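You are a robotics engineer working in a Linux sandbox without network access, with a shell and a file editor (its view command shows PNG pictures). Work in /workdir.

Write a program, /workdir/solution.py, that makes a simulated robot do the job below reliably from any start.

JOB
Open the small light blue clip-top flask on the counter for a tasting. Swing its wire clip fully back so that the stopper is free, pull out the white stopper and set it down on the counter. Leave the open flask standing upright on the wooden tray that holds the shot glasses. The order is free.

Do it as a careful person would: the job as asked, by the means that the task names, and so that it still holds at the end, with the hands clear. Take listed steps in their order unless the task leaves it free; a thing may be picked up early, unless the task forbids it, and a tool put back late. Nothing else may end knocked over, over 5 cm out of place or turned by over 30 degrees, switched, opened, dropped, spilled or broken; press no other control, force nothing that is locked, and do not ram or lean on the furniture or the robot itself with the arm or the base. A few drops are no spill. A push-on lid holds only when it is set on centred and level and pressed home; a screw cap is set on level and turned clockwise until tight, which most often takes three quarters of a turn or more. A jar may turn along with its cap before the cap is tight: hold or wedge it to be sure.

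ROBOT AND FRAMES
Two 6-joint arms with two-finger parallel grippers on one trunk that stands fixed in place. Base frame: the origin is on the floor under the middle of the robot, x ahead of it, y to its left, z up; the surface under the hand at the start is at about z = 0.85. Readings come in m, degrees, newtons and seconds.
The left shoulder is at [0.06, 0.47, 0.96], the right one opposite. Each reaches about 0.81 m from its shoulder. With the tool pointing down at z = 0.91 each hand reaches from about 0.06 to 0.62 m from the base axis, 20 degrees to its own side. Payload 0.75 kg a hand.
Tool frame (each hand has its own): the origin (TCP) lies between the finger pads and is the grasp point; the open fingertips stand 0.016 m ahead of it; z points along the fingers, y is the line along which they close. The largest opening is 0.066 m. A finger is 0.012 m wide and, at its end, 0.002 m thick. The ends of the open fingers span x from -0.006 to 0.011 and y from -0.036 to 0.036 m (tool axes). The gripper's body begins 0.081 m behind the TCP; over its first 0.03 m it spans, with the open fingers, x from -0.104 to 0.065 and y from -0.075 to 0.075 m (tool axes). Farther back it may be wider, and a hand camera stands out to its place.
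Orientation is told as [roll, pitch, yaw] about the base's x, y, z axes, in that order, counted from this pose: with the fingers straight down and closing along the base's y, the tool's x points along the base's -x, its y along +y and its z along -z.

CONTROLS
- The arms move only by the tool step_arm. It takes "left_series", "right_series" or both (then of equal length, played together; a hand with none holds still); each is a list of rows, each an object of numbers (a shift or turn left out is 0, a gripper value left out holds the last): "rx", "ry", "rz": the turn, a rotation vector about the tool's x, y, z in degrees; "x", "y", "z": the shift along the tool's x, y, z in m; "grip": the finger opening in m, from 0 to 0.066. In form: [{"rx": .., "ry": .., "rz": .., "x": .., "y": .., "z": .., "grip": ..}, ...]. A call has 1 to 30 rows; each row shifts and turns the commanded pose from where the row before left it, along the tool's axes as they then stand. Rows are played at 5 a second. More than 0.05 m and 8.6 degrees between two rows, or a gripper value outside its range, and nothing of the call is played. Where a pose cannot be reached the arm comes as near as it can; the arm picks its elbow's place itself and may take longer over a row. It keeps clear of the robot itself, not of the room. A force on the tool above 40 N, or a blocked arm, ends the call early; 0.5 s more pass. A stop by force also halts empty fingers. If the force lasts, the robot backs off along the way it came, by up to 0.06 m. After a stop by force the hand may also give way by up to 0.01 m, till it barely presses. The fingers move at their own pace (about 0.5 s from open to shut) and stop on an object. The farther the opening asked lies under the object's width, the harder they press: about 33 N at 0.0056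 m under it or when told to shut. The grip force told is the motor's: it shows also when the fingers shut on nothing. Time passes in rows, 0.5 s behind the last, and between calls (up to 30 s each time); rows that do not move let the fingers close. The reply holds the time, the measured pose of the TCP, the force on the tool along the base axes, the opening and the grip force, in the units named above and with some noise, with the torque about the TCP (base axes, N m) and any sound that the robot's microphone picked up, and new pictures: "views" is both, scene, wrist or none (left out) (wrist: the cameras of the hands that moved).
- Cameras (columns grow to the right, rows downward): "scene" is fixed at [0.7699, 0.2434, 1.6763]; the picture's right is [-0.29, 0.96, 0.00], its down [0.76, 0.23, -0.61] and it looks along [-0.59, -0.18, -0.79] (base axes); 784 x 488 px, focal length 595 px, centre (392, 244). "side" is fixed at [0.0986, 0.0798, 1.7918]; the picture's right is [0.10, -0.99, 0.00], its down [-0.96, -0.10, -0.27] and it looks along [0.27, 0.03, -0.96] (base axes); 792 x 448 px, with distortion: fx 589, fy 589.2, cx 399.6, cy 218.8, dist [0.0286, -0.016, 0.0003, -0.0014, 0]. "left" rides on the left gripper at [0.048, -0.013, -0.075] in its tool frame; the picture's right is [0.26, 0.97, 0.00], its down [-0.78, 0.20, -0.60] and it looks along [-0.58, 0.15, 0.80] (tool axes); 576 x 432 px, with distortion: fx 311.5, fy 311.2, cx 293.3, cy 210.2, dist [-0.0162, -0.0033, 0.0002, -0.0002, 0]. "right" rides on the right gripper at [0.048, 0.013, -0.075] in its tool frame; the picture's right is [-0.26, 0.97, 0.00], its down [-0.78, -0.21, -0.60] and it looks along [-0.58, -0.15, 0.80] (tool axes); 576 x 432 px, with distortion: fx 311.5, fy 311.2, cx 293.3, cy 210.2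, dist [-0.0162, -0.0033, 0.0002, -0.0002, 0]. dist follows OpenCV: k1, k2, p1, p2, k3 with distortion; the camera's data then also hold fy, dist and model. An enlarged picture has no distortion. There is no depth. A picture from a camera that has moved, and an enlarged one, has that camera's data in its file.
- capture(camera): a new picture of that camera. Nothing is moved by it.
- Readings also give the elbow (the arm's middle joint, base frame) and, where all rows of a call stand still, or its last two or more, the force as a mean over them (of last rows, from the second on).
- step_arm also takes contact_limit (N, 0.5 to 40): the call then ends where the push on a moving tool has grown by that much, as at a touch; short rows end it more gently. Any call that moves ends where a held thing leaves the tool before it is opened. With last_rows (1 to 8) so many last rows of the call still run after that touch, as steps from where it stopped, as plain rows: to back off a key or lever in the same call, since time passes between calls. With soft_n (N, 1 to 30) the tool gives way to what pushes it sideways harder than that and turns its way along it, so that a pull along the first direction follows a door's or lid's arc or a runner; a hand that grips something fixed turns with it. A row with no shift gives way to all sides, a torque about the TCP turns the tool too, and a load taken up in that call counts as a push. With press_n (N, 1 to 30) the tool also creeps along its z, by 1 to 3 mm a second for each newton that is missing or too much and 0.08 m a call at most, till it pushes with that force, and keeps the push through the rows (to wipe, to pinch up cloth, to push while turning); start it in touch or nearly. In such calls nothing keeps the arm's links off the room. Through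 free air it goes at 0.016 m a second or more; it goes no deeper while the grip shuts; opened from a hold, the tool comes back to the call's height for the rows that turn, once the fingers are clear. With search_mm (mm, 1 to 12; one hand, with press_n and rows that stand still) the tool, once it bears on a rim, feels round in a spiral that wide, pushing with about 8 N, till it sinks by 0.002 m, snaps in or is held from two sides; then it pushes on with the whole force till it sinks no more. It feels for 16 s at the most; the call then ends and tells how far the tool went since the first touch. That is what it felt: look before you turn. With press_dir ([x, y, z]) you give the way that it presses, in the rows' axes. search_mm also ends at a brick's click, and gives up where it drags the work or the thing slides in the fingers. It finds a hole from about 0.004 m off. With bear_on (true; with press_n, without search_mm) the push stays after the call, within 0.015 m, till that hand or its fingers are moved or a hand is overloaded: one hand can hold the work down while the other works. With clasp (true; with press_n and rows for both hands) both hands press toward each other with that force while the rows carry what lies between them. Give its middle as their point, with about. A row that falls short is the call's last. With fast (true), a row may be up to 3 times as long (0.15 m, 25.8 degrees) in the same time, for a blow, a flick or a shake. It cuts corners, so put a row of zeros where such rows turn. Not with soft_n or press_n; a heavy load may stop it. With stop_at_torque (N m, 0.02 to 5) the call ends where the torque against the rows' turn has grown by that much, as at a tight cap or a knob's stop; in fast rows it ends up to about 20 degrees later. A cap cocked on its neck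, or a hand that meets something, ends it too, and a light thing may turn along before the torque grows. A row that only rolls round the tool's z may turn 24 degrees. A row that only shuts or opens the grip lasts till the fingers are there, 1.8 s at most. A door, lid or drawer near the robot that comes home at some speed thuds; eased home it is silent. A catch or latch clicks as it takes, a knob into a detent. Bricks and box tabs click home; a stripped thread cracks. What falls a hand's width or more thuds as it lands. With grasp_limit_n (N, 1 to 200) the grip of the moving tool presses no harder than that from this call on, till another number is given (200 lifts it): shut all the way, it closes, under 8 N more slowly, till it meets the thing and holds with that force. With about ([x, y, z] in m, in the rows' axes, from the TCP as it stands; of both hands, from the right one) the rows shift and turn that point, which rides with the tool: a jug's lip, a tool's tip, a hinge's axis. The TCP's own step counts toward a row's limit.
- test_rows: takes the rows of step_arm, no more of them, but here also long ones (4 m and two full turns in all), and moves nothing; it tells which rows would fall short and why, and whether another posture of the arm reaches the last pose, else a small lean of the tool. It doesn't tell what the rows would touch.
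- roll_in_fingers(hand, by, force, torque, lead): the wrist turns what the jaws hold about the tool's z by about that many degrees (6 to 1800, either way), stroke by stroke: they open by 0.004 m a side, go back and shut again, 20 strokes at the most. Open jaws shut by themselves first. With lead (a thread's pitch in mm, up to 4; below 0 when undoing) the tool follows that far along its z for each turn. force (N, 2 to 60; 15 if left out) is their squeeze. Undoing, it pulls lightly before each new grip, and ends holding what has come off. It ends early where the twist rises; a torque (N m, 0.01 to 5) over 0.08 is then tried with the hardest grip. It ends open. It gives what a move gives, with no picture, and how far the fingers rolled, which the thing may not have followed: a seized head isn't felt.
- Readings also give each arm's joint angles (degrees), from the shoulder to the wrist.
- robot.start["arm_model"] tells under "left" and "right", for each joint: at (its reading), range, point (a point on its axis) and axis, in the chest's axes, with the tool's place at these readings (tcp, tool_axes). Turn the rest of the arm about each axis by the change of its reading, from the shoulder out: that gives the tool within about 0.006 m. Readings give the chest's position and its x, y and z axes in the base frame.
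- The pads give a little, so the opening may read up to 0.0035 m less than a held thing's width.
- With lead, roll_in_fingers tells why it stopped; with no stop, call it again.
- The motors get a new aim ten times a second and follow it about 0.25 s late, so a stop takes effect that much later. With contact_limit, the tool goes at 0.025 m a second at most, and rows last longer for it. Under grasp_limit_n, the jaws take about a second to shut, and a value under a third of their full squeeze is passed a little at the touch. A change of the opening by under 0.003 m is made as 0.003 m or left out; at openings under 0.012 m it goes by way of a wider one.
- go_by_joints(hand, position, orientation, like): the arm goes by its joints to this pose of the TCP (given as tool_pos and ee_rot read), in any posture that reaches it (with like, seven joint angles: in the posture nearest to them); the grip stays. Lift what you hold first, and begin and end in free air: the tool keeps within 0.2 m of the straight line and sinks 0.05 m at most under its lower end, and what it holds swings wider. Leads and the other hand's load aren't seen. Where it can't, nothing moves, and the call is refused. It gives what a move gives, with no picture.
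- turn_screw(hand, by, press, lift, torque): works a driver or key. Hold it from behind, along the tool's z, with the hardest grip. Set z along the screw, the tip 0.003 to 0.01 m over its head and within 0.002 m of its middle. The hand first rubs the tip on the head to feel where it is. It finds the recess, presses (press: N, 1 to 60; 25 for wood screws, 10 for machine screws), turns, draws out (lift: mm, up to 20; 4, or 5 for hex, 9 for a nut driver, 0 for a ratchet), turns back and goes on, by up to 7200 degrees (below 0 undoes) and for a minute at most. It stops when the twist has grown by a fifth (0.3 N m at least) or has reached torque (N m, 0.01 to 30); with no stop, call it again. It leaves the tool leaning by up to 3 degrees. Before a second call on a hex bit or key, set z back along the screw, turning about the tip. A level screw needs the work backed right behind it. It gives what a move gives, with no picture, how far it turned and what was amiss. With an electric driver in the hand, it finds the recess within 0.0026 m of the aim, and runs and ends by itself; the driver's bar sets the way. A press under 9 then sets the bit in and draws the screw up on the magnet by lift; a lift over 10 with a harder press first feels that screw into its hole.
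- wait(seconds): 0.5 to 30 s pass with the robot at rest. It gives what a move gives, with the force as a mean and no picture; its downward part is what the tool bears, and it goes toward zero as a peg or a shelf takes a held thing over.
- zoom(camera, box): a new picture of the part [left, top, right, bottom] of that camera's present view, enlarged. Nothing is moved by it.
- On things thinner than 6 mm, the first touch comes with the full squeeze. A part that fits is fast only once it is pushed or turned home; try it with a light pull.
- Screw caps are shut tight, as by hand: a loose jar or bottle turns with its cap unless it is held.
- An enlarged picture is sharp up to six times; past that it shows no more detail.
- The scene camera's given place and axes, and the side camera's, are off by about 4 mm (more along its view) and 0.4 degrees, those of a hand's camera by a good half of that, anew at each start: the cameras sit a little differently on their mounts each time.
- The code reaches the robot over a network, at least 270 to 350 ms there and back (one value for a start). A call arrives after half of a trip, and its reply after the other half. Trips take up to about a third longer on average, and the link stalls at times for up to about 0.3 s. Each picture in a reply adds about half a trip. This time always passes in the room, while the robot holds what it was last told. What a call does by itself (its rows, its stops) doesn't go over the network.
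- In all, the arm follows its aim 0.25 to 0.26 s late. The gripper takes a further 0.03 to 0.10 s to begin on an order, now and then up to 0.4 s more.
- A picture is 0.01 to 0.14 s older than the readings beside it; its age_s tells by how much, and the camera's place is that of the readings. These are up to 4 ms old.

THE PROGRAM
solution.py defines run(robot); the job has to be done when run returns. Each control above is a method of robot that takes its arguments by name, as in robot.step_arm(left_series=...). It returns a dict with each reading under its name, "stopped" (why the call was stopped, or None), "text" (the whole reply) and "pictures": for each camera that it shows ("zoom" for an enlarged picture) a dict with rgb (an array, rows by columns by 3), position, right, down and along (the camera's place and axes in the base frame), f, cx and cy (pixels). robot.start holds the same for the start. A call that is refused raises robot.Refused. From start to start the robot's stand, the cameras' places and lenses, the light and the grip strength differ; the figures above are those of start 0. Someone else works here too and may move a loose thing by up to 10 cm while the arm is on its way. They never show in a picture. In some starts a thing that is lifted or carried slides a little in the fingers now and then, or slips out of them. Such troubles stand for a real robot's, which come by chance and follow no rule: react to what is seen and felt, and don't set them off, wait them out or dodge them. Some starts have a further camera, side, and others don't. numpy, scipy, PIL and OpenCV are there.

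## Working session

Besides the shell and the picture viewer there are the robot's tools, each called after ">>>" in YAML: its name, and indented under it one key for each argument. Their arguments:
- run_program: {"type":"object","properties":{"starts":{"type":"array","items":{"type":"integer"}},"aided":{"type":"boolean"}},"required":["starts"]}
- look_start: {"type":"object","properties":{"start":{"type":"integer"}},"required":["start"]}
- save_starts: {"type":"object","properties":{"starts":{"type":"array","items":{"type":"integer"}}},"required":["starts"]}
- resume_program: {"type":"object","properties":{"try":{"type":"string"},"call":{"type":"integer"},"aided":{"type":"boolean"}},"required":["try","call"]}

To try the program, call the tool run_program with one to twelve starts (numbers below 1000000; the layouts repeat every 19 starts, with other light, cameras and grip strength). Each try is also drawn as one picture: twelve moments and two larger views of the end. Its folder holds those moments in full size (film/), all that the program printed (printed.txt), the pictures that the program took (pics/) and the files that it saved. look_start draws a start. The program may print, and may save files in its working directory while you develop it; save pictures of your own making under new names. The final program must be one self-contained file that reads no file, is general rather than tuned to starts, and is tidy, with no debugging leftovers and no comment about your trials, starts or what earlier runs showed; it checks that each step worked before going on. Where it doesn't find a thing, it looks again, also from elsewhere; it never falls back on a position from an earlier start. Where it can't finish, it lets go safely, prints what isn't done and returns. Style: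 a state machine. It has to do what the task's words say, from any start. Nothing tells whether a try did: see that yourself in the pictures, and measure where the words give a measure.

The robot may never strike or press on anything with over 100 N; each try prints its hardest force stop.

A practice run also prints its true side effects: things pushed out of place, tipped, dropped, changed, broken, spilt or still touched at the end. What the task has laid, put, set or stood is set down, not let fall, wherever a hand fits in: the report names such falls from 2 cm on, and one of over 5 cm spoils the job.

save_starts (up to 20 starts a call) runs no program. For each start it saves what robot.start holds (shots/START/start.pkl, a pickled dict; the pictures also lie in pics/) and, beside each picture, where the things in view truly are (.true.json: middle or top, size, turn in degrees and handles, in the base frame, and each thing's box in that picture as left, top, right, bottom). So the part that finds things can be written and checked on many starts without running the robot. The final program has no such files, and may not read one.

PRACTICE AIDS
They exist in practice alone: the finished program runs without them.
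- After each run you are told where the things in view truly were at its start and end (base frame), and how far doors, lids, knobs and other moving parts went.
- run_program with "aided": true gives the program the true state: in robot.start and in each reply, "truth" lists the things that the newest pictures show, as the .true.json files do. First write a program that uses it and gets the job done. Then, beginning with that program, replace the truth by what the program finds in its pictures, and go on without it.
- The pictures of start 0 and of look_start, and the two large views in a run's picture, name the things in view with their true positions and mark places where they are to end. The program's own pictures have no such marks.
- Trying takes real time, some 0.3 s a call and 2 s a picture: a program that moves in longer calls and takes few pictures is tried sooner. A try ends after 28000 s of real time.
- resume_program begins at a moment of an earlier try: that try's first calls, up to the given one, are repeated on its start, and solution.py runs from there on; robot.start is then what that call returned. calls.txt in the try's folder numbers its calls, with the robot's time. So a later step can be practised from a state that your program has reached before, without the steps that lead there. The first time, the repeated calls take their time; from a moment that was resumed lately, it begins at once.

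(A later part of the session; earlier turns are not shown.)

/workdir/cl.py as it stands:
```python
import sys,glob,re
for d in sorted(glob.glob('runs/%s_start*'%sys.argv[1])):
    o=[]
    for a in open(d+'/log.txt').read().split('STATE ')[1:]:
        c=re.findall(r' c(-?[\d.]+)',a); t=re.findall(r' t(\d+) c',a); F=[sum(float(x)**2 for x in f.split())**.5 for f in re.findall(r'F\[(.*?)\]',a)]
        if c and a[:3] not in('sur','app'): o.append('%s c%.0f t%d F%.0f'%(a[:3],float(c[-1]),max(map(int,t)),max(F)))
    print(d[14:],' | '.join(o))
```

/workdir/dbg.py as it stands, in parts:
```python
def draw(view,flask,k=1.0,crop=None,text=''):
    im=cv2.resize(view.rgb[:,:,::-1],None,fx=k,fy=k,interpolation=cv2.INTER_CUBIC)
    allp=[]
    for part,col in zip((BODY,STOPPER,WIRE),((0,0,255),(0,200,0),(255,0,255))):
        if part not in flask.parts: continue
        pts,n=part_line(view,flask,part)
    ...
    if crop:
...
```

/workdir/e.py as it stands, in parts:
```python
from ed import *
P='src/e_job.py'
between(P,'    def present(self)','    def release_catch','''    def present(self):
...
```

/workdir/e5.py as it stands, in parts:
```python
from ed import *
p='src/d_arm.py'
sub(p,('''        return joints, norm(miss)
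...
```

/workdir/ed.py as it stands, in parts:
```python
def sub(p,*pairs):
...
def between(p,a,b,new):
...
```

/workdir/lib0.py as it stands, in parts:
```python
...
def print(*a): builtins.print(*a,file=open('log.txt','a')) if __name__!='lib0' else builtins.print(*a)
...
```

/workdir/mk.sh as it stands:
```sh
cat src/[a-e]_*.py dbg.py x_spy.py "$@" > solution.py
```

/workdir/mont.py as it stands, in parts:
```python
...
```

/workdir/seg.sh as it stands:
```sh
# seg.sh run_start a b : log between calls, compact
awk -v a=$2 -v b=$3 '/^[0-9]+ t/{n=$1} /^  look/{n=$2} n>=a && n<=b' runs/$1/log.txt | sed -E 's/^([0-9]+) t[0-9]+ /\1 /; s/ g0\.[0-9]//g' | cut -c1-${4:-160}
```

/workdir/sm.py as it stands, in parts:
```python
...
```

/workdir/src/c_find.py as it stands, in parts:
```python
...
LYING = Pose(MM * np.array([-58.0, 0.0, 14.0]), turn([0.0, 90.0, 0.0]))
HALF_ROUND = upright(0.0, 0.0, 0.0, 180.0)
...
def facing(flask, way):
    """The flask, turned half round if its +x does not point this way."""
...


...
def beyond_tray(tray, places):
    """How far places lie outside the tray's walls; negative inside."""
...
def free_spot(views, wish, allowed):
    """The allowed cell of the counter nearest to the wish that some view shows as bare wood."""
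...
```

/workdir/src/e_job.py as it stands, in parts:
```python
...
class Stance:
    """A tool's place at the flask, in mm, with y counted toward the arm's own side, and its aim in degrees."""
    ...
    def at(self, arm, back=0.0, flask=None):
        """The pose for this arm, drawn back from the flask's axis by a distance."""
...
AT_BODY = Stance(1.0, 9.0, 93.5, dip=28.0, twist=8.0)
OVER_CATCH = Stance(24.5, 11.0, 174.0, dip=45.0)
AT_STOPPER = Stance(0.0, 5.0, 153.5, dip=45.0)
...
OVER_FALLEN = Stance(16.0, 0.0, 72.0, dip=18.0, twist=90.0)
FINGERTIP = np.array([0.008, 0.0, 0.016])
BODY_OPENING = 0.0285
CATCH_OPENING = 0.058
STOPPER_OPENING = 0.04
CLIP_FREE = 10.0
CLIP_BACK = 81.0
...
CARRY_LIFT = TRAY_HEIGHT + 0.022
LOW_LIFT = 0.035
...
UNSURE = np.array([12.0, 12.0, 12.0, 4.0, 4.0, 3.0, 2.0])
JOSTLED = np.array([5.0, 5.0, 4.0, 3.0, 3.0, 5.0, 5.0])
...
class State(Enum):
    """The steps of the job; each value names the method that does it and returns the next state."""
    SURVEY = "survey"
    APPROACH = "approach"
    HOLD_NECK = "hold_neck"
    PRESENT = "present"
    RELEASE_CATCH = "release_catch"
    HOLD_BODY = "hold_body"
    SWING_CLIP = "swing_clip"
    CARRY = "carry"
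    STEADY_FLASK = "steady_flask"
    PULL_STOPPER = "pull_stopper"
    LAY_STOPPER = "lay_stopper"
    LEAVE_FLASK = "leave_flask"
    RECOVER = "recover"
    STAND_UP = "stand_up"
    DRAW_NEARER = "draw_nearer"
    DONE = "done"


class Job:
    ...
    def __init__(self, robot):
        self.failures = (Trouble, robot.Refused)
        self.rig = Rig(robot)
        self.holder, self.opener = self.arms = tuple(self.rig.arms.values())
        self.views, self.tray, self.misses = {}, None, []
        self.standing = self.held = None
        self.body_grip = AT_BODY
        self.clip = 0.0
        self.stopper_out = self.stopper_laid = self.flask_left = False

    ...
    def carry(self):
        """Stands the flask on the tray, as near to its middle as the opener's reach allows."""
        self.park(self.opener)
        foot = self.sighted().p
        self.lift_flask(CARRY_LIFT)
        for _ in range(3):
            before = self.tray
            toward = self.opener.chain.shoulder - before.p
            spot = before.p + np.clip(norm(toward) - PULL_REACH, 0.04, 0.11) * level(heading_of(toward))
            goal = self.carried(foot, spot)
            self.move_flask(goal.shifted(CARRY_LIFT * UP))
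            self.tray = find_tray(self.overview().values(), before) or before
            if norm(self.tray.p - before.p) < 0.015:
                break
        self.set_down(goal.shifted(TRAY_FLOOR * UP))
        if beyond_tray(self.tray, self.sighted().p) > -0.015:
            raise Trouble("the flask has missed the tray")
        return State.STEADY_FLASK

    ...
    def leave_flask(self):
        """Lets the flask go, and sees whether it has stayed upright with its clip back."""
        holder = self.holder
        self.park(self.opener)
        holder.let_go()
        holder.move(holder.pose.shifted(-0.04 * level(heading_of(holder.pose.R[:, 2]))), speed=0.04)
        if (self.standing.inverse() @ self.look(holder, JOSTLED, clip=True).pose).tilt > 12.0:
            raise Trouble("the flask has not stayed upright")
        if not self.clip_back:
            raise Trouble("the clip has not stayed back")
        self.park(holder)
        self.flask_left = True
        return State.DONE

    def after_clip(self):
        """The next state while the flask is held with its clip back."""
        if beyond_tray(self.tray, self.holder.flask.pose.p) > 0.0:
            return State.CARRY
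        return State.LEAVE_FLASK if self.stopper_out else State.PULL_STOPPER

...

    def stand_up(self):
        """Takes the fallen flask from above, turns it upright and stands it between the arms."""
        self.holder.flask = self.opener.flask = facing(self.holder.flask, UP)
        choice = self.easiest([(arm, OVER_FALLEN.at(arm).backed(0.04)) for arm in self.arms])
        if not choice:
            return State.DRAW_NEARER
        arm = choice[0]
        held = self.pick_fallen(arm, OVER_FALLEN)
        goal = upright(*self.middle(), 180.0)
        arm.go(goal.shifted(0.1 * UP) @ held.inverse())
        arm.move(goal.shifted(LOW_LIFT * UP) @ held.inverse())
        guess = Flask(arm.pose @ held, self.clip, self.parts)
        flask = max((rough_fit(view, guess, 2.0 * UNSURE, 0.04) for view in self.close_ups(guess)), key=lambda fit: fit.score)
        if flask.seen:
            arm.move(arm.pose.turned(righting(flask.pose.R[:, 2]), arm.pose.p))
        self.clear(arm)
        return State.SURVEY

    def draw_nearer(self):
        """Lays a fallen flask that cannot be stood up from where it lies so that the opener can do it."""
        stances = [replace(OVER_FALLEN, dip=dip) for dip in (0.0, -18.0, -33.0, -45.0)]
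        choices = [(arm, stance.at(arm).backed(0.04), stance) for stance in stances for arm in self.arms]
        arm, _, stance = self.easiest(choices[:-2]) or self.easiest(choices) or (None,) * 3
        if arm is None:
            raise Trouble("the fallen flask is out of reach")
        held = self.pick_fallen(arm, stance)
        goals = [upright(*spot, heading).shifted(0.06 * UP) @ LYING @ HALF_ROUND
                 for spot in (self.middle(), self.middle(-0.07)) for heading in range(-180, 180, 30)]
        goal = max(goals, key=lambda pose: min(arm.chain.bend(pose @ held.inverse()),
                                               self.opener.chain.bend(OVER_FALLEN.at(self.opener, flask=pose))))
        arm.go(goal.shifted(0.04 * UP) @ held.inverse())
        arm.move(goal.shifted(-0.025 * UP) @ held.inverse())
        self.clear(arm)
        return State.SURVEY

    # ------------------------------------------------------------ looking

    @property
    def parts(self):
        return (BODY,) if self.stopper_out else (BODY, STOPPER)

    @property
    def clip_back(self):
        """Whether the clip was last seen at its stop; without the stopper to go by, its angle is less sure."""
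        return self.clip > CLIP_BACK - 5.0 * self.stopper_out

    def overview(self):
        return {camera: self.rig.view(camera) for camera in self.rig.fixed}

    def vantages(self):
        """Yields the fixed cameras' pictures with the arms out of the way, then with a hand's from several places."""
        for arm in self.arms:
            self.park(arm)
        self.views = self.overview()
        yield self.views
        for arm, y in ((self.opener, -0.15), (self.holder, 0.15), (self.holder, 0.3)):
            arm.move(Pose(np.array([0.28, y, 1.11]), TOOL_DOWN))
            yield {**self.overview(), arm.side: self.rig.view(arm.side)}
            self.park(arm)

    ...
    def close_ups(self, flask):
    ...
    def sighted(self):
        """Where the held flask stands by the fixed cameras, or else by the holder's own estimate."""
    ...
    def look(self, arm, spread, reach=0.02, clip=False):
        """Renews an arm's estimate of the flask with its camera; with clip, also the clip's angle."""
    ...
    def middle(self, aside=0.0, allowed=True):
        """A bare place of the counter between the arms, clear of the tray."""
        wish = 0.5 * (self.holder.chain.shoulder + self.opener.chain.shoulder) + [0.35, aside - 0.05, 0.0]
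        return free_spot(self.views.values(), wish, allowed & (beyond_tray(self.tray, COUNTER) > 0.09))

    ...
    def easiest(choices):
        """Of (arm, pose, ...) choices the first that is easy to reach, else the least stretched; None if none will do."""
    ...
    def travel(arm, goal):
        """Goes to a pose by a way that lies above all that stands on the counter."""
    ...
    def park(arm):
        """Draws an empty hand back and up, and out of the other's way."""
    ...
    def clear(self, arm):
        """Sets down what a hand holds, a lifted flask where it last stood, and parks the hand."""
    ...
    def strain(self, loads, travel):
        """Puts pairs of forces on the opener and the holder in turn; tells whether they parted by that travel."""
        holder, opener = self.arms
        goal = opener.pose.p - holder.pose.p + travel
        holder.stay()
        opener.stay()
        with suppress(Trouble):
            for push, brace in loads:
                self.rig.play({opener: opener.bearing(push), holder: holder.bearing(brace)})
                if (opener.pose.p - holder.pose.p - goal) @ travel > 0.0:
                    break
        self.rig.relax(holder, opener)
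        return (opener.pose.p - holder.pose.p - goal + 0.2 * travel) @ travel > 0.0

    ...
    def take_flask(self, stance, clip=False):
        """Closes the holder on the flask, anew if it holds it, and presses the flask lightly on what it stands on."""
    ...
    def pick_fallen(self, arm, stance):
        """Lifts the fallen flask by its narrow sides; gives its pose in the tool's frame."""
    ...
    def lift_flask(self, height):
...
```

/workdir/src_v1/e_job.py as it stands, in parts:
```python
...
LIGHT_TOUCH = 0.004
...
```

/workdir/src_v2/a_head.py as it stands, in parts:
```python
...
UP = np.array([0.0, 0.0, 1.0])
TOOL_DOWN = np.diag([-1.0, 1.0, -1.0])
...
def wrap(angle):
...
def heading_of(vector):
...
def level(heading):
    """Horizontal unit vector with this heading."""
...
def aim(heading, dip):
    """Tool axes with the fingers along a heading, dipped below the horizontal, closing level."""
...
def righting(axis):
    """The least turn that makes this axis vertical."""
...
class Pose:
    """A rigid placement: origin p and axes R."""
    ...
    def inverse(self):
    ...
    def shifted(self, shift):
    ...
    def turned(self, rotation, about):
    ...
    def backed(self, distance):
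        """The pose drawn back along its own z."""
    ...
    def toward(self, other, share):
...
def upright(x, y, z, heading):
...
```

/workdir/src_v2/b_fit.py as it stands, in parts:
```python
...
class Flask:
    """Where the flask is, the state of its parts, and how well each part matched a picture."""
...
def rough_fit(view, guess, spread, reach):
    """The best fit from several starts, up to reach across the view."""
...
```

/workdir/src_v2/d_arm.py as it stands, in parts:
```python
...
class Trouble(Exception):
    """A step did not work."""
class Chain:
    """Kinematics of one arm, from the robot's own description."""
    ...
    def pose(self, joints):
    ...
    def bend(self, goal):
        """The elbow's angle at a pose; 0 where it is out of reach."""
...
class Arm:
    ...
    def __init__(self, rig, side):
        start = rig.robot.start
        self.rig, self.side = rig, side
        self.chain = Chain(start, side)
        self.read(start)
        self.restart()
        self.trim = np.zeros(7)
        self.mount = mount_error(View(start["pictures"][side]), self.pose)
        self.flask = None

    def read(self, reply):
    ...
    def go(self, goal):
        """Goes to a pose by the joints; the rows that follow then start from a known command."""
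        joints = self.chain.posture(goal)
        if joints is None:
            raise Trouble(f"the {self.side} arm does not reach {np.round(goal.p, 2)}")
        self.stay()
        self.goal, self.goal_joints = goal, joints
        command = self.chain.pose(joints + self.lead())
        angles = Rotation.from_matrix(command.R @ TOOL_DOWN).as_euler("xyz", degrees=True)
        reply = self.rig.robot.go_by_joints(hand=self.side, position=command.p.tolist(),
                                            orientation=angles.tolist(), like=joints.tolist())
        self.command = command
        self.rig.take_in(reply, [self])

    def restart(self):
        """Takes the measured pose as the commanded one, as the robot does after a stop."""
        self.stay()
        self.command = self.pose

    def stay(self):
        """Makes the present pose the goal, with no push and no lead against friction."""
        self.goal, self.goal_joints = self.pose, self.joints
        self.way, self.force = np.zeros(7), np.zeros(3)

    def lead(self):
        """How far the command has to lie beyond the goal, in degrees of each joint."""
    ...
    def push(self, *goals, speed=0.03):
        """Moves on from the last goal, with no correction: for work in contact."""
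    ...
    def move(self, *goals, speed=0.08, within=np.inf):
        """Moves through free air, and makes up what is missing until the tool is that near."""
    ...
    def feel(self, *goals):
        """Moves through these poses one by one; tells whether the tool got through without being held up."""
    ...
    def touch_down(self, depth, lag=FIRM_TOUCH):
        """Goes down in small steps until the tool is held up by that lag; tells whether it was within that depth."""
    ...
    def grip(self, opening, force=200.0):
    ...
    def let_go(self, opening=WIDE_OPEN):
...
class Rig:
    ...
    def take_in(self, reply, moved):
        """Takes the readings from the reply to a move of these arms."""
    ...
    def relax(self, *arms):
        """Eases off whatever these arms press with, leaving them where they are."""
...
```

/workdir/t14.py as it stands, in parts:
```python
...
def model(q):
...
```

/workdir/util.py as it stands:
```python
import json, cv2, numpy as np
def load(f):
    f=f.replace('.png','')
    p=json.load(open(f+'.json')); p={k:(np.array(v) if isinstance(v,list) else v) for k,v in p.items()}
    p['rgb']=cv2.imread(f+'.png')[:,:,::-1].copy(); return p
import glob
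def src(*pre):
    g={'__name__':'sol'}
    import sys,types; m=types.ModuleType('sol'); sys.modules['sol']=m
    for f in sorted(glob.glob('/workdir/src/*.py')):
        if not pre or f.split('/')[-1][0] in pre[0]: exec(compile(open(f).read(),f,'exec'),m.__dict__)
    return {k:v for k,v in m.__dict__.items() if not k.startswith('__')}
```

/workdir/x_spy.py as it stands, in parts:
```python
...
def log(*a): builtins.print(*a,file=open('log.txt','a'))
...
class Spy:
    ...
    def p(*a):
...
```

```bash
cd /workdir && cp -r src src_v3 && cat ed.py && cat > x_res.py <<'EOF'

import base64
def run(robot):
    s=Spy(robot); s.start=dict(robot.start); s.start.update(pickle.loads(base64.b64decode(MODEL)))
    s.start['pictures']={}
    for c in ('left','right','scene','side'):
        try: s.start['pictures'][c]=robot.capture(camera=c)['pictures'][c]
        except robot.Refused: pass
    j=Job(s); j.clip=85.0; j.run(); log('END')
EOF
python3 - <<'EOF'
import pickle,base64
st=pickle.load(open('shots/0/start.pkl','rb'))
open('tmp/model.py','w').write('MODEL=%r\n'%base64.b64encode(pickle.dumps({'arm_model':st['arm_model'],'chest position':st['chest position']})))
EOF
cat > t40.py <<'EOF'
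from util import *; globals().update(src()); import pickle,types
st=pickle.load(open('shots/0/start.pkl','rb'))
c=Chain(st,'right')
print('dip  r: bend at z=.875')
for dip in (108,100,90,80,70,60,50,45,38):
    print(dip,' '.join('%.2f:%.0f'%(r,c.bend(Pose(c.shoulder*[1,1,0]+r*level(40)+.875*UP,aim(40,dip)))) for r in np.arange(.42,.76,.03)))
EOF
python3 t40.py; python3 mont.py tmp/m.png 3 600 shots/0/pics/*scene.png shots/1/pics/*scene.png shots/4/pics/*scene.png shots/6/pics/*scene.png shots/6/pics/*side.png shots/7/pics/*side.png
```

```text
def sub(p,*pairs):
    s=open(p).read()
    for a,b in pairs:
        assert s.count(a)==1,(p,a,s.count(a)); s=s.replace(a,b)
    open(p,'w').write(s)
def between(p,a,b,new):
    s=open(p).read(); assert s.count(a)==1,(a,s.count(a)); i=s.index(a); j=s.index(b,i+1) if b else len(s)
    open(p,'w').write(s[:i]+new+s[j:])
dip  r: bend at z=.875
108 0.42:82 0.45:72 0.48:60 0.51:44 0.54:0 0.57:0 0.60:0 0.63:0 0.66:0 0.69:0 0.72:0 0.75:0
100 0.42:90 0.45:81 0.48:70 0.51:58 0.54:41 0.57:0 0.60:0 0.63:0 0.66:0 0.69:0 0.72:0 0.75:0
90 0.42:99 0.45:91 0.48:82 0.51:72 0.54:60 0.57:44 0.60:0 0.63:0 0.66:0 0.69:0 0.72:0 0.75:0
80 0.42:108 0.45:101 0.48:93 0.51:84 0.54:74 0.57:62 0.60:47 0.63:14 0.66:0 0.69:0 0.72:0 0.75:0
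70 0.42:117 0.45:110 0.48:102 0.51:94 0.54:86 0.57:76 0.60:65 0.63:50 0.66:26 0.69:0 0.72:0 0.75:0
60 0.42:125 0.45:118 0.48:111 0.51:104 0.54:96 0.57:87 0.60:77 0.63:66 0.66:53 0.69:31 0.72:0 0.75:0
50 0.42:132 0.45:126 0.48:119 0.51:112 0.54:104 0.57:96 0.60:88 0.63:78 0.66:67 0.69:53 0.72:32 0.75:0
45 0.42:135 0.45:129 0.48:122 0.51:115 0.54:108 0.57:100 0.60:92 0.63:83 0.66:72 0.69:60 0.72:44 0.75:0
38 0.42:139 0.45:133 0.48:126 0.51:120 0.54:112 0.57:105 0.60:97 0.63:88 0.66:79 0.69:68 0.72:54 0.75:34
```

View /workdir/tmp/m.png

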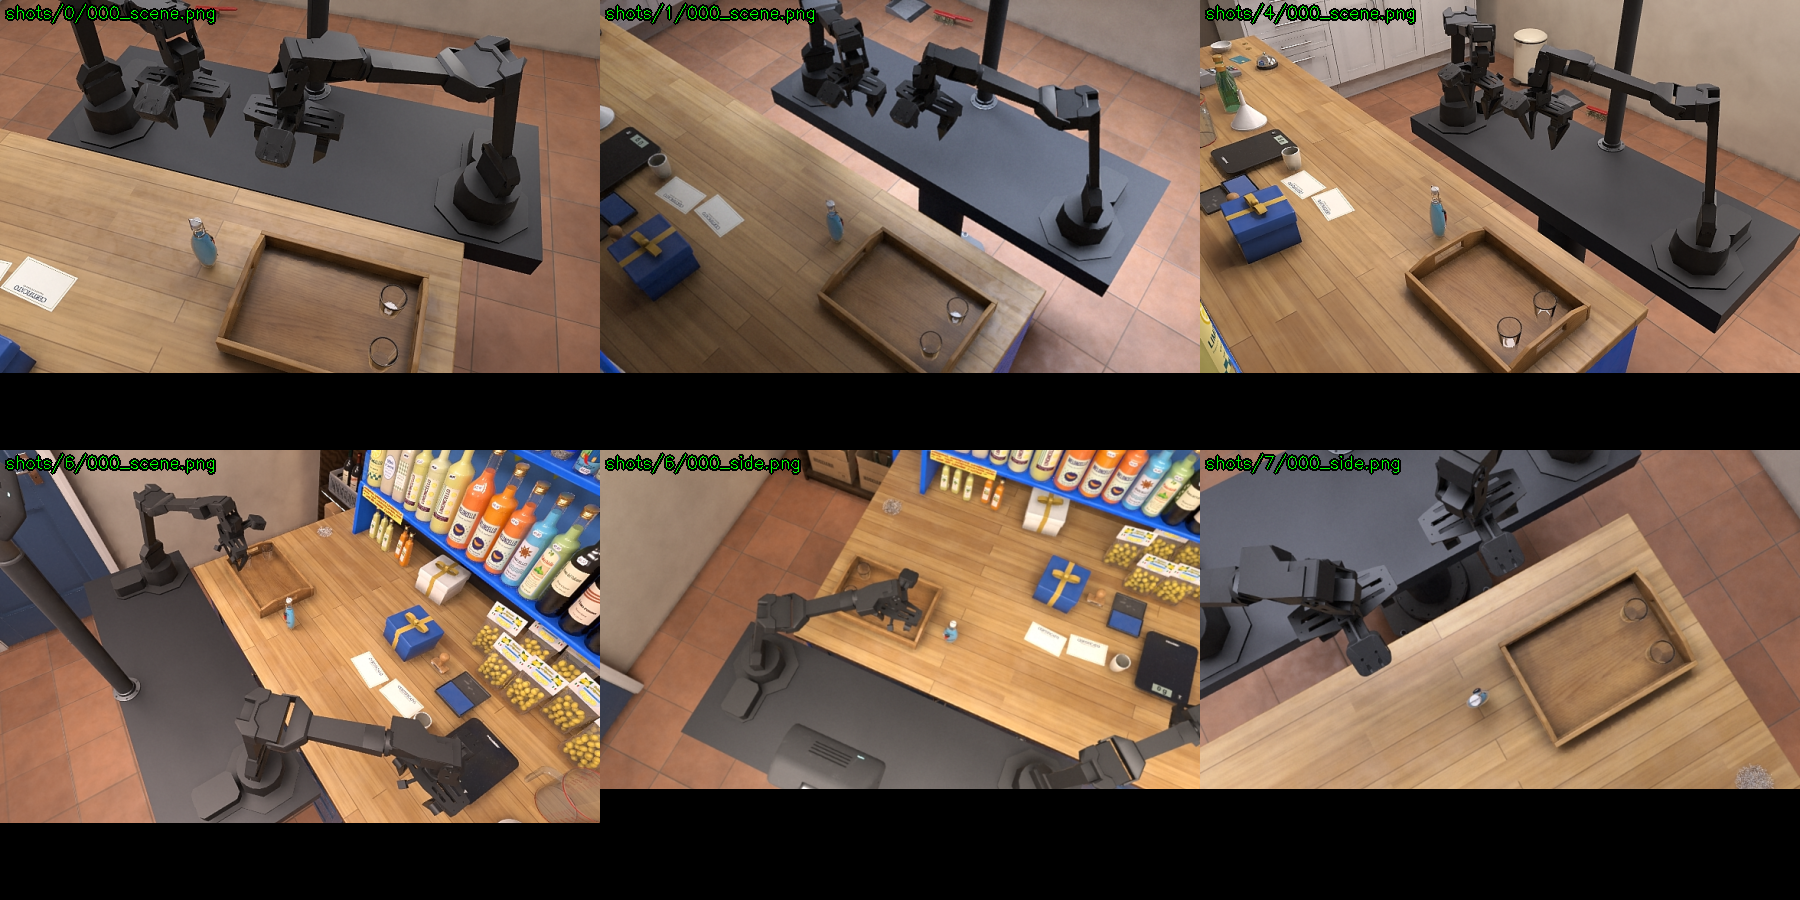

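```bash
cd /workdir && python3 - <<'EOF'
from ed import *
sub('src/d_arm.py',
('''        self.restart()
        self.trim = np.zeros(7)
''','''        self.stay()
        self.command, self.trim = self.pose, np.zeros(7)
'''),
('''        self.goal, self.goal_joints = goal, joints
        command = self.chain.pose(joints + self.lead())
        angles = Rotation.from_matrix(command.R @ TOOL_DOWN).as_euler("xyz", degrees=True)
        reply = self.rig.robot.go_by_joints(hand=self.side, position=command.p.tolist(),
                                            orientation=angles.tolist(), like=joints.tolist())
        self.command = command
        self.rig.take_in(reply, [self])

    def restart(self):
        """Takes the measured pose as the commanded one, as the robot does after a stop."""
        self.stay()
        self.command = self.pose
''','''        self.goal, self.goal_joints = goal, joints
        self.rig.take_in(self.send_goal(), [self])

    def send_goal(self):
        command = self.chain.pose(self.goal_joints + self.lead())
        angles = Rotation.from_matrix(command.R @ TOOL_DOWN).as_euler("xyz", degrees=True)
        reply = self.rig.robot.go_by_joints(hand=self.side, position=command.p.tolist(),
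                                            orientation=angles.tolist(), like=self.goal_joints.tolist())
        self.command = command
        return reply

    def restart(self):
        """Gives the arm a known command again after a stop, leaving it where it is."""
        self.stay()
        self.command = self.chain.pose(self.joints + self.lead())
        with suppress(self.rig.robot.Refused):
            self.read(self.send_goal())
'''))
between('src/e_job.py','    def stand_up(self):','    # ------------------------------------------------------------ looking','''    def stand_up(self):
        """Takes the fallen flask from above, turns it upright and stands it between the arms."""
        self.holder.flask = self.opener.flask = facing(self.holder.flask, UP)
        choice = self.easiest([(arm, OVER_FALLEN.at(arm).backed(0.1)) for arm in self.arms])
        if not choice:
            return State.TURN_ON_TRAY if self.on_tray else State.DRAW_NEARER
        arm = choice[0]
        held = self.pick_fallen(arm, OVER_FALLEN)
        goal = upright(*self.middle(), 180.0)
        arm.go(goal.shifted(0.1 * UP) @ held.inverse())
        arm.move(goal.shifted(LOW_LIFT * UP) @ held.inverse())
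        guess = Flask(arm.pose @ held, self.clip, self.parts)
        flask = max((rough_fit(view, guess, 2.0 * UNSURE, 0.04) for view in self.close_ups(guess)), key=lambda fit: fit.score)
        if flask.seen:
            arm.move(arm.pose.turned(righting(flask.pose.R[:, 2]), arm.pose.p))
        self.clear(arm)
        return State.SURVEY

    def draw_nearer(self):
        """Sets the opener's fingertips on a flask that lies too far out, and slides it in over the counter."""
        opener = self.opener
        belly = opener.flask.pose(BELLY)
        heading = heading_of(belly - opener.chain.shoulder)
        choice = self.easiest([(opener, Pose(belly + 0.02 * level(heading), aim(heading, dip))) for dip in (60, 50, 40)])
        if not choice:
            raise Trouble("the fallen flask is out of reach")
        tool = Pose(0.005 * level(heading) - choice[1].R @ FINGERTIP, choice[1].R)
        self.travel(opener, tool.shifted(belly).backed(0.09))
        belly = self.look(opener, UNSURE, reach=0.06).pose(BELLY)
        opener.move(tool.shifted(belly).backed(0.04))
        belly = self.look(opener, JOSTLED).pose(BELLY)
        opener.grip(0.024)
        opener.move(tool.shifted(belly + 0.01 * UP), within=0.003)
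        if not opener.touch_down(0.022):
            raise Trouble("the fingertips missed the fallen flask")
        way = (self.middle(-0.1) - belly) * [1.0, 1.0, 0.0]
        opener.force = -2.0 * UP
        opener.push(opener.goal.shifted(way))
        self.rig.relax(opener)
        self.clear(opener)
        return State.SURVEY

    def turn_on_tray(self):
        """Lays a flask that has fallen on the tray down again so that the holder can stand it up."""
        holder = self.holder
        stances = [replace(OVER_FALLEN, dip=dip) for dip in (0.0, -12.0, -24.0, -36.0)]
        choice = self.easiest([(holder, stance.at(holder), stance) for stance in stances])
        if not choice:
            raise Trouble("the fallen flask is out of reach")
        held = self.pick_fallen(holder, choice[2])
        spot = self.tray.p + 0.05 * level(heading_of(self.opener.chain.shoulder - self.tray.p)) + 0.1 * UP
        goal = max((upright(*spot, heading) @ LYING @ HALF_ROUND for heading in range(-180, 180, 30)),
                   key=lambda pose: min(map(holder.chain.bend, (pose @ held.inverse(), OVER_FALLEN.at(holder, flask=pose)))))
        holder.go(goal @ held.inverse())
        self.clear(holder)
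        return State.SURVEY

''')
sub('src/e_job.py',
('''    DRAW_NEARER = "draw_nearer"
''','''    DRAW_NEARER = "draw_nearer"
    TURN_ON_TRAY = "turn_on_tray"
'''),
('''BODY_OPENING =''','''BELLY = np.array([0.012, 0.0, 0.058])
BODY_OPENING ='''),
('''        if beyond_tray(self.tray, self.holder.flask.pose.p) > 0.0:
''','''        if not self.on_tray:
'''),
('''    @property
    def clip_back(self):''','''    @property
    def on_tray(self):
        return beyond_tray(self.tray, self.holder.flask.pose(BELLY)) < 0.0

    @property
    def clip_back(self):'''),
('''        self.views, self.tray, self.misses = {}, None, []
''','''        self.views, self.surveyed, self.misses = {}, [], []
        self.tray = None
'''),
('''        self.views = self.overview()
''','''        self.views = self.overview()
        self.surveyed += self.views.values()
'''),
('free_spot(self.views.values(), wish','free_spot(self.surveyed, wish'))
EOF
sh mk.sh x_res.py tmp/model.py && python3 -c "import solution"
```

```text
(no output)
```

>>> resume_program:
  try: "035_start44"
  call: 272
  aided: true

```text
start 44: the program ran to its end; ended at 879 s after 246 calls; force stops 1, the hardest at 40 N; side effects: flask blue tipped; flask blue was dropped, not set down; picture: runs/036_start44/film.png
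truly, at the start (base frame, m): wire clip middle [0.39, -0.06, 0.988], turned to 0.0 degrees (shut 0.0, open 85.0); blue clip top flask middle [0.386, -0.06, 0.92], turned -90.0 degrees; wooden tray middle [0.43, 0.2, 0.881], turned -90.0 degrees; bottle stopper middle [0.39, -0.06, 0.991], turned -90.0 degrees; shot glass middle [0.39, 0.31, 0.889], turned -90.0 degrees; shot glass middle [0.49, 0.31, 0.889], turned -90.0 degrees
truly, at the end (base frame, m): wire clip middle [0.576, -0.146, 0.886], turned to 71.4 degrees (shut 0.0, open 85.0); blue clip top flask middle [0.548, -0.103, 0.867], turned -145.0 degrees; wooden tray middle [0.43, 0.2, 0.881], turned -90.0 degrees; shot glass middle [0.39, 0.31, 0.889], turned -90.0 degrees; shot glass middle [0.49, 0.31, 0.889], turned -90.0 degrees; certificate card middle [0.53, -0.36, 0.85], its own corners [[0.499, -0.293, 0.85], [0.486, -0.419, 0.85], [0.561, -0.427, 0.85], [0.574, -0.301, 0.85]], 100% lying open; bottle stopper middle [0.589, -0.162, 0.864], turned -145.0 degrees; top base unit drawer middle [0.429, -0.405, 0.735], slid to 0.0 (shut 0.0, open 0.475); certificate card middle [0.55, -0.5, 0.85], its own corners [[0.508, -0.439, 0.85], [0.517, -0.566, 0.85], [0.592, -0.561, 0.85], [0.583, -0.434, 0.85]], 100% lying open
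truly, parts that move: wire clip turns from 0 (shut) to 85 (open) degrees: 0 at the start, 0 to 85 on the way, 71.4 at the end; top base unit drawer slides from 0 (shut) to 475 (open) mm: 0 at the start, 0 to 0 on the way, 0 at the end; second base unit drawer slides from 0 (shut) to 475 (open) mm: 0 at the start, 0 to 0 on the way, 0 at the end
Not finished (a step had no effect): the stopper is not out; the stopper is not seen set down on the counter; the open flask is not left standing on the tray
```

```bash
cd /workdir && python3 sm.py 036 | cut -c1-600; sh seg.sh 036_start44 0 32; grep stopped runs/036_start44/log.txt | cut -c1-200
```

```text
036_start44 Sur0 T(430 202 0) (496 -43 866 93 t87 70 53 3) StaUp6 DraNea6 Sur24 T(430 202 0) (497 -42 866 94 t87 70 55 3) StaUp30 DraNea30 Sur48 T(430 202 0) (496 -43 865 97 t86 71 54 3) StaUp54 DraNea54 Sur72 T(430 202 0) (496 -42 866 96 t87 71 53 3) StaUp78 DraNea78 Sur96 T(430 202 0) (495 -43 866 127 t86 76 54 4) StaUp102 DraNea102 Sur120 T(430 202 0) (495 -43 866 128 t86 76 55 3) StaUp126 DraNea126 Sur144 T(430 202 0) (495 -43 866 128 t86 76 54 3) StaUp150 DraNea150 Sur168 T(430 202 0) (495 -43 866 131 t86 75 54 4) StaUp174 DraNea174 Sur192 T(430 202 0) (497 -41 866 94 t87 72 53 4) StaUp19
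STATE survey call 0
1 GO left 302 269 1108 j 22 -27 0 116 32 66 -54 
2 GO right 302 -269 1110 j 22 -28 0 116 31 66 -54 
  TRAY 430 202 850 0
  FLASK ('496 -43 866', 93, 't87', '70 53 3')
STATE stand_up call 6
STATE draw_nearer call 6
7 R24 [496 -115 976] F[3 2 7] w66.0 | f[547 -105 867] y-145 t90 c71.5 s[588 -164 864] 90 
  look 9 r d [9.0 -7.4 -14.8] r [2.7 0.5 -2.9] m 77 48 5 clip 85 tool [117.2 49.2 51.7] h-150
10 R5 [528 -107 921] F[-16 -11 0] w66.0 | f[547 -105 867] y-145 t90 c71.5 s[588 -164 864] 90 
  look 12 r d [1.0 0.2 1.3] r [1.8 -1.7 -0.1] m 80 39 6 clip 85 tool [61.4 16.3 60.0] h-152
13 R2 [529 -106 922] F[-16 -11 -1] w23.6 | f[547 -105 867] y-145 t90 c71.5 s[588 -164 864] 90 
14 R3 [545 -94 899] F[-16 -15 0] w23.6 | f[548 -105 867] y-145 t91 c71.5 s[588 -164 862] 91 
15 R2 [546 -93 899] F[4 4 8] w23.9 | f[548 -105 867] y-145 t91 c71.5 s[589 -164 862] 91 
16 R2 [547 -93 899] F[4 2 9] w23.9 | f[549 -104 867] y-145 t91 c71.5 s[589 -163 863] 91 
17 R2 [548 -92 899] F[5 4 10] w24.0 | f[549 -104 868] y-145 t92 c71.5 s[590 -163 862] 92 
  SPOT 410 -150 850 wish 410 -150 960
18 R25 [412 -149 888] F[12 11 -4] w23.6 | f[548 -105 867] y-145 t90 c71.5 s[588 -164 864] 90 
19 R3 [413 -148 889] F[0 1 -2] w23.6 | f[548 -105 867] y-145 t90 c71.5 s[588 -164 864] 90 
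20 R2 [413 -149 889] F[-0 -2 -1] w23.6 | f[548 -105 867] y-145 t90 c71.5 s[588 -164 864] 90 
21 R2 [412 -148 888] F[-1 -0 -2] w31.7 | f[548 -105 867] y-145 t90 c71.5 s[588 -164 864] 90 
22 R2 [413 -149 888] F[-0 -2 -1] w65.7 | f[548 -105 867] y-145 t90 c71.5 s[588 -164 864] 90 
23 R14 [373 -182 1070] F[1 1 -10] w65.7 | f[548 -105 867] y-145 t90 c71.5 s[588 -164 864] 90 
24 GO right 304 -268 1110 j 22 -27 0 115 31 66 -54 
STATE survey call 24
25 GO left 302 269 1109 j 22 -27 0 116 32 66 -54 
26 GO right 304 -269 1110 j 22 -27 0 115 31 66 -54 
  TRAY 430 202 850 0
  FLASK ('497 -42 866', 94, 't87', '70 55 3')
STATE stand_up call 30
STATE draw_nearer call 30
31 R24 [498 -115 978] F[2 2 6] w65.7 | f[548 -105 867] y-145 t90 c71.5 s[588 -164 864] 90 
```

```bash
cd /workdir && python3 - <<'EOF'
from ed import *
between('src/e_job.py','    def draw_nearer(self):','    def turn_on_tray','''    def draw_nearer(self):
        """Sets the opener's fingertips down behind a flask that lies too far out, and rakes it in."""
        opener = self.opener
        belly = opener.flask.pose(BELLY)
        outward = heading_of(belly - opener.chain.shoulder)
        square = outward + wrap(4.0 * (heading_of(opener.flask.pose.R[:, 2]) - outward)) / 4.0
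        choice = self.easiest([(opener, Pose(belly + 0.06 * level(square), aim(square, dip)), dip) for dip in (70, 60, 50, 40)])
        if not choice:
            raise Trouble("the fallen flask is out of reach")
        axes, dip = choice[1].R, choice[2]
        self.travel(opener, Pose(belly, axes).backed(0.11))
        opener.move(Pose(self.look(opener, UNSURE, reach=0.06).pose(BELLY), axes).backed(0.07))
        behind = Pose(self.look(opener, JOSTLED).pose(BELLY) + 0.055 * level(square) - axes @ FINGERTIP, axes)
        opener.grip(RAKE_OPENING)
        opener.move(behind.shifted(0.04 * UP), behind.shifted(0.01 * UP))
        opener.touch_down(0.035, LIGHT_TOUCH)
        opener.move(opener.pose.shifted(0.003 * UP))
        spot = self.middle(-0.1) + 0.025 * level(outward)
        start, end = opener.goal, Pose(np.append(spot[:2], opener.goal.p[2]), aim(outward, dip))
        opener.feel(*(start.toward(end, share) for share in np.linspace(0.1, 1.0, 10)))
        opener.move(opener.pose.shifted(0.015 * level(outward) + 0.05 * UP))
        self.clear(opener)
        return State.SURVEY

''')
sub('src/e_job.py',('BELLY = np.array([0.012, 0.0, 0.058])','BELLY = 0.058 * UP'),('STOPPER_OPENING = 0.04\n','STOPPER_OPENING = RAKE_OPENING = 0.04\n'))
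EOF
sed -i 's/j.clip=85.0;/j.clip=85.0; j.MOST_VISITS=5;/' x_res.py; sh mk.sh x_res.py tmp/model.py && python3 -c "import solution"
```

```text
(no output)
```

>>> resume_program:
  try: "035_start44"
  call: 272
  aided: true

```text
start 44: the program ran to its end; ended at 939 s after 349 calls; force stops 0; side effects: none; picture: runs/037_start44/film.png
truly, at the start (base frame, m): wire clip middle [0.39, -0.06, 0.988], turned to 0.0 degrees (shut 0.0, open 85.0); blue clip top flask middle [0.386, -0.06, 0.92], turned -90.0 degrees; wooden tray middle [0.43, 0.2, 0.881], turned -90.0 degrees; bottle stopper middle [0.39, -0.06, 0.991], turned -90.0 degrees; shot glass middle [0.39, 0.31, 0.889], turned -90.0 degrees; shot glass middle [0.49, 0.31, 0.889], turned -90.0 degrees
truly, at the end (base frame, m): wire clip middle [0.391, 0.142, 0.975], turned to 85.0 degrees (shut 0.0, open 85.0); blue clip top flask middle [0.41, 0.15, 0.929], turned -67.0 degrees; wooden tray middle [0.43, 0.2, 0.881], turned -90.0 degrees; shot glass middle [0.39, 0.31, 0.889], turned -90.0 degrees; shot glass middle [0.49, 0.31, 0.889], turned -90.0 degrees; bottle stopper middle [0.412, -0.046, 0.858], turned -74.0 degrees; certificate card middle [0.53, -0.36, 0.85], its own corners [[0.499, -0.293, 0.85], [0.486, -0.419, 0.85], [0.561, -0.427, 0.85], [0.574, -0.301, 0.85]], 100% lying open; top base unit drawer middle [0.429, -0.405, 0.735], slid to 0.0 (shut 0.0, open 0.475); certificate card middle [0.55, -0.5, 0.85], its own corners [[0.508, -0.439, 0.85], [0.517, -0.566, 0.85], [0.592, -0.561, 0.85], [0.583, -0.434, 0.85]], 100% lying open
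truly, parts that move: wire clip turns from 0 (shut) to 85 (open) degrees: 0 at the start, 0 to 85 on the way, 85 at the end; top base unit drawer slides from 0 (shut) to 475 (open) mm: 0 at the start, 0 to 0 on the way, 0 at the end; second base unit drawer slides from 0 (shut) to 475 (open) mm: 0 at the start, 0 to 0 on the way, 0 at the end
```

```bash
cd /workdir && python3 sm.py 037; python3 cl.py 037; sh seg.sh 037_start44 6 40 130
```

```text
037_start44 Sur0 T(430 202 0) (497 -43 865 96 t86 70 53 3) StaUp6 DraNea6 Sur39 T(430 202 0) (358 -104 877 -37 t94 72 51 11) StaUp45 Sur90 T(430 202 0) (401 -42 850 166 t0 51 87 40) App96 (401 -42 850 166 t0 51 87 40) HolBod107 Pre117 SwiCli123 Car144 !stop149 <<carry stopped in row 6 (left hand): the held thing left the to>> Rec150 Sur160 T(430 202 0) (394 -32 850 -173 t0 52 81 17) App166 (394 -32 850 -173 t0 52 81 17) HolNec177 Pre187 RelCat193 HolBod219 SwiCli234 Car257 T(428 202 0) SteFla283 PulSto298 *pop* LaySto317 LeaFla336
44 dra c72 t90 F25 | sta c72 t90 F18 | hol c72 t0 F19 | pre c72 t0 F14 | swi c85 t1 F17 | car c7 t12 F18 | rec c6 t12 F11 | hol c6 t1 F16 | pre c6 t1 F14 | rel c21 t3 F20 | hol c21 t3 F17 | swi c85 t0 F21 | car c85 t1 F21 | ste c85 t1 F16 | pul c85 t1 F20 | lay c85 t0 F11 | lea c85 t0 F15
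7 R24 [469 -130 952] F[3 1 6] w66.0 | f[547 -105 867] y-145 t90 c71.5 s[588 -164 864] 90 
  look 9 r d [11.0 -10.3 -15.5] r [2.2 3.0 -3.2] m 79 44 4 clip 85 tool [90.0 84.8 46.3] h-137
10 R5 [505 -124 909] F[-12 -9 2] w66.0 | f[547 -105 867] y-145 t90 c71.5 s[588 -164 864] 90 
  look 12 r d [1.1 0.6 1.2] r [1.9 -1.9 -0.2] m 78 38 5 clip 85 tool [48.7 48.3 59.7] h-140
13 R2 [505 -124 909] F[-13 -9 2] w40.0 | f[547 -105 867] y-145 t90 c71.5 s[588 -164 864] 90 
14 R10 [587 -71 886] F[-2 -2 4] w40.0 | f[547 -105 867] y-145 t90 c71.5 s[588 -164 864] 90 
15 R2 [587 -70 882] F[3 2 6] w40.0 | f[547 -105 867] y-145 t90 c71.5 s[588 -164 864] 90 
16 R2 [587 -70 880] F[5 3 6] w40.0 | f[547 -105 867] y-145 t90 c71.5 s[588 -164 864] 90 
17 R2 [587 -70 877] F[3 3 6] w40.0 | f[547 -105 867] y-145 t90 c71.5 s[588 -164 864] 90 
18 R2 [587 -70 874] F[4 2 6] w40.0 | f[547 -105 867] y-145 t90 c71.5 s[588 -164 864] 90 
19 R2 [587 -70 871] F[4 2 6] w40.0 | f[547 -105 867] y-145 t90 c71.5 s[588 -164 864] 90 
20 R2 [587 -70 868] F[4 2 5] w40.0 | f[547 -105 867] y-145 t90 c71.5 s[588 -164 864] 90 
21 R2 [588 -70 868] F[3 1 8] w40.0 | f[547 -105 867] y-145 t90 c71.5 s[588 -164 864] 90 
22 R2 [588 -70 868] F[-1 -2 10] w39.9 | f[547 -105 867] y-145 t90 c71.5 s[588 -164 864] 90 
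23 R2 [589 -70 869] F[0 -1 -9] w40.0 | f[547 -105 867] y-145 t90 c71.5 s[588 -164 864] 90 
  SPOT 410 -150 850 wish 410 -150 960
24 R4 [573 -75 871] F[19 16 -5] w40.0 | f[547 -105 867] y-145 t90 c71.5 s[588 -164 864] 90 
25 R4 [558 -82 875] F[19 15 -3] w40.1 | f[536 -109 867] y-145 t90 c71.5 s[577 -167 864] 90 
26 R4 [543 -88 876] F[17 14 -4] w40.1 | f[523 -114 867] y-144 t90 c71.5 s[565 -172 864] 90 
27 R4 [528 -94 878] F[16 12 -4] w40.1 | f[509 -119 867] y-143 t90 c71.5 s[552 -176 864] 90 
28 R4 [512 -101 878] F[16 11 -2] w40.1 | f[494 -125 867] y-142 t90 c71.5 s[538 -182 864] 90 
29 R4 [497 -107 878] F[15 12 -2] w40.1 g1.0 | f[479 -131 867] y-141 t90 c71.5 s[524 -187 864] 90 
30 R4 [481 -113 879] F[14 11 -0] w40.1 | f[464 -137 867] y-141 t90 c71.5 s[509 -192 864] 90 
31 R4 [466 -119 879] F[13 11 -3] w40.1 | f[449 -143 867] y-140 t90 c71.5 s[495 -198 864] 90 
32 R4 [448 -126 876] F[12 10 -4] w40.1 | f[431 -150 867] y-139 t90 c71.5 s[477 -205 864] 90 
33 R4 [432 -133 876] F[11 11 -3] w40.1 | f[416 -157 867] y-137 t90 c71.5 s[464 -209 864] 90 
34 R5 [445 -123 925] F[-0 -1 -10] w40.0 | f[416 -157 867] y-137 t90 c71.5 s[464 -209 864] 90 
35 R4 [445 -123 926] F[-1 -3 -5] w40.0 | f[416 -157 867] y-137 t90 c71.5 s[464 -209 864] 90 
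36 R2 [445 -123 926] F[-1 -1 -4] w48.0 | f[416 -157 867] y-137 t90 c71.5 s[464 -209 864] 90 
37 R2 [445 -123 925] F[0 -0 -2] w66.0 | f[416 -157 867] y-137 t90 c71.5 s[464 -209 864] 90 
38 R12 [400 -162 1071] F[2 1 -9] w66.0 | f[416 -157 867] y-137 t90 c71.5 s[464 -209 864] 90 
39 GO right 303 -269 1110 j 22 -28 0 116 31 66 -54 
STATE survey call 39
40 GO left 301 269 1109 j 22 -27 0 116 32 66 -54 
```

```bash
cd /workdir && python3 - <<'EOF'
from ed import *
sub('src/e_job.py',
('''        opener.move(opener.pose.shifted(0.003 * UP))
        spot =''','''        opener.stay()
        spot ='''),
('''OVER_CATCH =''','''UNDER_LIP = Stance(0.0, 6.0, 127.5, dip=28.0, twist=8.0)
OVER_CATCH ='''),
('''            holder.let_go()
            self.look(holder, JOSTLED)
        holder.move(stance.at(holder, back=0.01))
''','''            holder.let_go()
            holder.move(holder.pose.backed(0.045), speed=0.05)
            self.look(holder, JOSTLED)
        holder.move(stance.at(holder).backed(0.045), stance.at(holder).backed(0.012), speed=0.05)
'''),
('''        self.park(self.opener)
        foot = self.sighted().p
        self.lift_flask(CARRY_LIFT)
''','''        self.park(self.opener)
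        self.take_flask(UNDER_LIP)
        foot = self.sighted().p
        self.lift_flask(CARRY_LIFT)
'''))
EOF
sh mk.sh && python3 -c "import solution"
```

```text
(no output)
```

>>> run_program:
  starts: [44,47,48]
  aided: true

```text
start 44: the program ran to its end; ended at 761 s after 494 calls; force stops 0; side effects: none; picture: runs/038_start44/film.png
truly, at the start (base frame, m): wire clip middle [0.39, -0.06, 0.988], turned to 0.0 degrees (shut 0.0, open 85.0); blue clip top flask middle [0.386, -0.06, 0.92], turned -90.0 degrees; wooden tray middle [0.43, 0.2, 0.881], turned -90.0 degrees; bottle stopper middle [0.39, -0.06, 0.991], turned -90.0 degrees; shot glass middle [0.39, 0.31, 0.889], turned -90.0 degrees; shot glass middle [0.49, 0.31, 0.889], turned -90.0 degrees
truly, at the end (base frame, m): wire clip middle [0.394, 0.137, 0.975], turned to 84.0 degrees (shut 0.0, open 85.0); blue clip top flask middle [0.41, 0.149, 0.929], turned -53.0 degrees; wooden tray middle [0.43, 0.2, 0.881], turned -90.0 degrees; shot glass middle [0.39, 0.31, 0.889], turned -90.0 degrees; shot glass middle [0.49, 0.31, 0.889], turned -90.0 degrees; certificate card middle [0.53, -0.36, 0.85], its own corners [[0.499, -0.293, 0.85], [0.486, -0.419, 0.85], [0.561, -0.427, 0.85], [0.574, -0.301, 0.85]], 100% lying open; bottle stopper middle [0.443, -0.045, 0.858], turned -69.0 degrees; top base unit drawer middle [0.429, -0.405, 0.735], slid to 0.0 (shut 0.0, open 0.475); certificate card middle [0.55, -0.5, 0.85], its own corners [[0.508, -0.439, 0.85], [0.517, -0.566, 0.85], [0.592, -0.561, 0.85], [0.583, -0.434, 0.85]], 100% lying open
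truly, parts that move: wire clip turns from 0 (shut) to 85 (open) degrees: 0 at the start, 0 to 85 on the way, 84 at the end; top base unit drawer slides from 0 (shut) to 475 (open) mm: 0 at the start, 0 to 0 on the way, 0 at the end; second base unit drawer slides from 0 (shut) to 475 (open) mm: 0 at the start, 0 to 0 on the way, 0 at the end

start 47: the program ran to its end; ended at 402 s after 261 calls; force stops 0; side effects: none; picture: runs/038_start47/film.png
truly, at the start (base frame, m): wire clip middle [0.49, -0.01, 0.988], turned to 0.0 degrees (shut 0.0, open 85.0); blue clip top flask middle [0.486, -0.01, 0.92], turned -90.0 degrees; wooden tray middle [0.53, 0.25, 0.881], turned -90.0 degrees; bottle stopper middle [0.49, -0.01, 0.991], turned -90.0 degrees; shot glass middle [0.49, 0.36, 0.889], turned -90.0 degrees; kitchen scale tare button middle [0.604, -0.755, 0.869], slid to -0.0 (shut 0.0, open 0.002); ceramic tasting cup middle [0.63, -0.55, 0.879], turned -90.0 degrees; shot glass middle [0.59, 0.36, 0.889], turned -90.0 degrees; funnel middle [0.63, -0.91, 0.912], turned -60.0 degrees; kitchen scale middle [0.69, -0.7, 0.859], turned -90.0 degrees
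truly, at the end (base frame, m): wire clip middle [0.472, 0.141, 0.975], turned to 85.0 degrees (shut 0.0, open 85.0); blue clip top flask middle [0.49, 0.15, 0.929], turned -62.0 degrees; wooden tray middle [0.53, 0.25, 0.881], turned -90.0 degrees; shot glass middle [0.49, 0.36, 0.889], turned -90.0 degrees; bottle stopper middle [0.407, -0.042, 0.858], turned -66.0 degrees; shot glass middle [0.59, 0.36, 0.889], turned -90.0 degrees; certificate card middle [0.63, -0.31, 0.85], its own corners [[0.599, -0.243, 0.85], [0.586, -0.369, 0.85], [0.661, -0.377, 0.85], [0.674, -0.251, 0.85]], 100% lying open
truly, parts that move: wire clip turns from 0 (shut) to 85 (open) degrees: 0 at the start, 0 to 85 on the way, 85 at the end; kitchen scale tare button slides from 0 (shut) to 2 (open) mm: -0 at the start, -0 to -0 on the way, -0 at the end

start 48: the program ran to its end; ended at 902 s after 539 calls; force stops 0; side effects: none; picture: runs/038_start48/film.png
truly, at the start (base frame, m): wire clip middle [0.44, -0.06, 0.988], turned to 0.0 degrees (shut 0.0, open 85.0); blue clip top flask middle [0.436, -0.06, 0.92], turned -90.0 degrees; wooden tray middle [0.48, 0.2, 0.881], turned -90.0 degrees; bottle stopper middle [0.44, -0.06, 0.991], turned -90.0 degrees; kitchen scale tare button middle [0.554, -0.805, 0.869], slid to -0.0 (shut 0.0, open 0.002); shot glass middle [0.44, 0.31, 0.889], turned -90.0 degrees; ceramic tasting cup middle [0.58, -0.6, 0.879], turned -90.0 degrees; kitchen scale middle [0.64, -0.75, 0.859], turned -90.0 degrees; shot glass middle [0.54, 0.31, 0.889], turned -90.0 degrees; funnel middle [0.58, -0.96, 0.912], turned -60.0 degrees; certificate card middle [0.6, -0.5, 0.85], its own corners [[0.558, -0.439,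 0.85], [0.567, -0.566, 0.85], [0.642, -0.561, 0.85], [0.633, -0.434, 0.85]], 100% lying open
truly, at the end (base frame, m): wire clip middle [0.434, -0.057, 0.966], turned to 84.3 degrees (shut 0.0, open 85.0); blue clip top flask middle [0.452, -0.048, 0.92], turned -63.0 degrees; wooden tray middle [0.48, 0.2, 0.881], turned -90.0 degrees; shot glass middle [0.44, 0.31, 0.889], turned -90.0 degrees; bottle stopper middle [0.455, -0.046, 0.991], turned -63.0 degrees; shot glass middle [0.54, 0.31, 0.889], turned -90.0 degrees; certificate card middle [0.58, -0.36, 0.85], its own corners [[0.549, -0.293, 0.85], [0.536, -0.419, 0.85], [0.611, -0.427, 0.85], [0.624, -0.301, 0.85]], 100% lying open
truly, parts that move: wire clip turns from 0 (shut) to 85 (open) degrees: 0 at the start, 0 to 85 on the way, 84.3 at the end; kitchen scale tare button slides from 0 (shut) to 2 (open) mm: -0 at the start, -0 to -0 on the way, -0 at the end
Not finished (the left hand does not get to its place at the flask): the stopper is not out; the stopper is not seen set down on the counter; the open flask is not left standing on the tray
```

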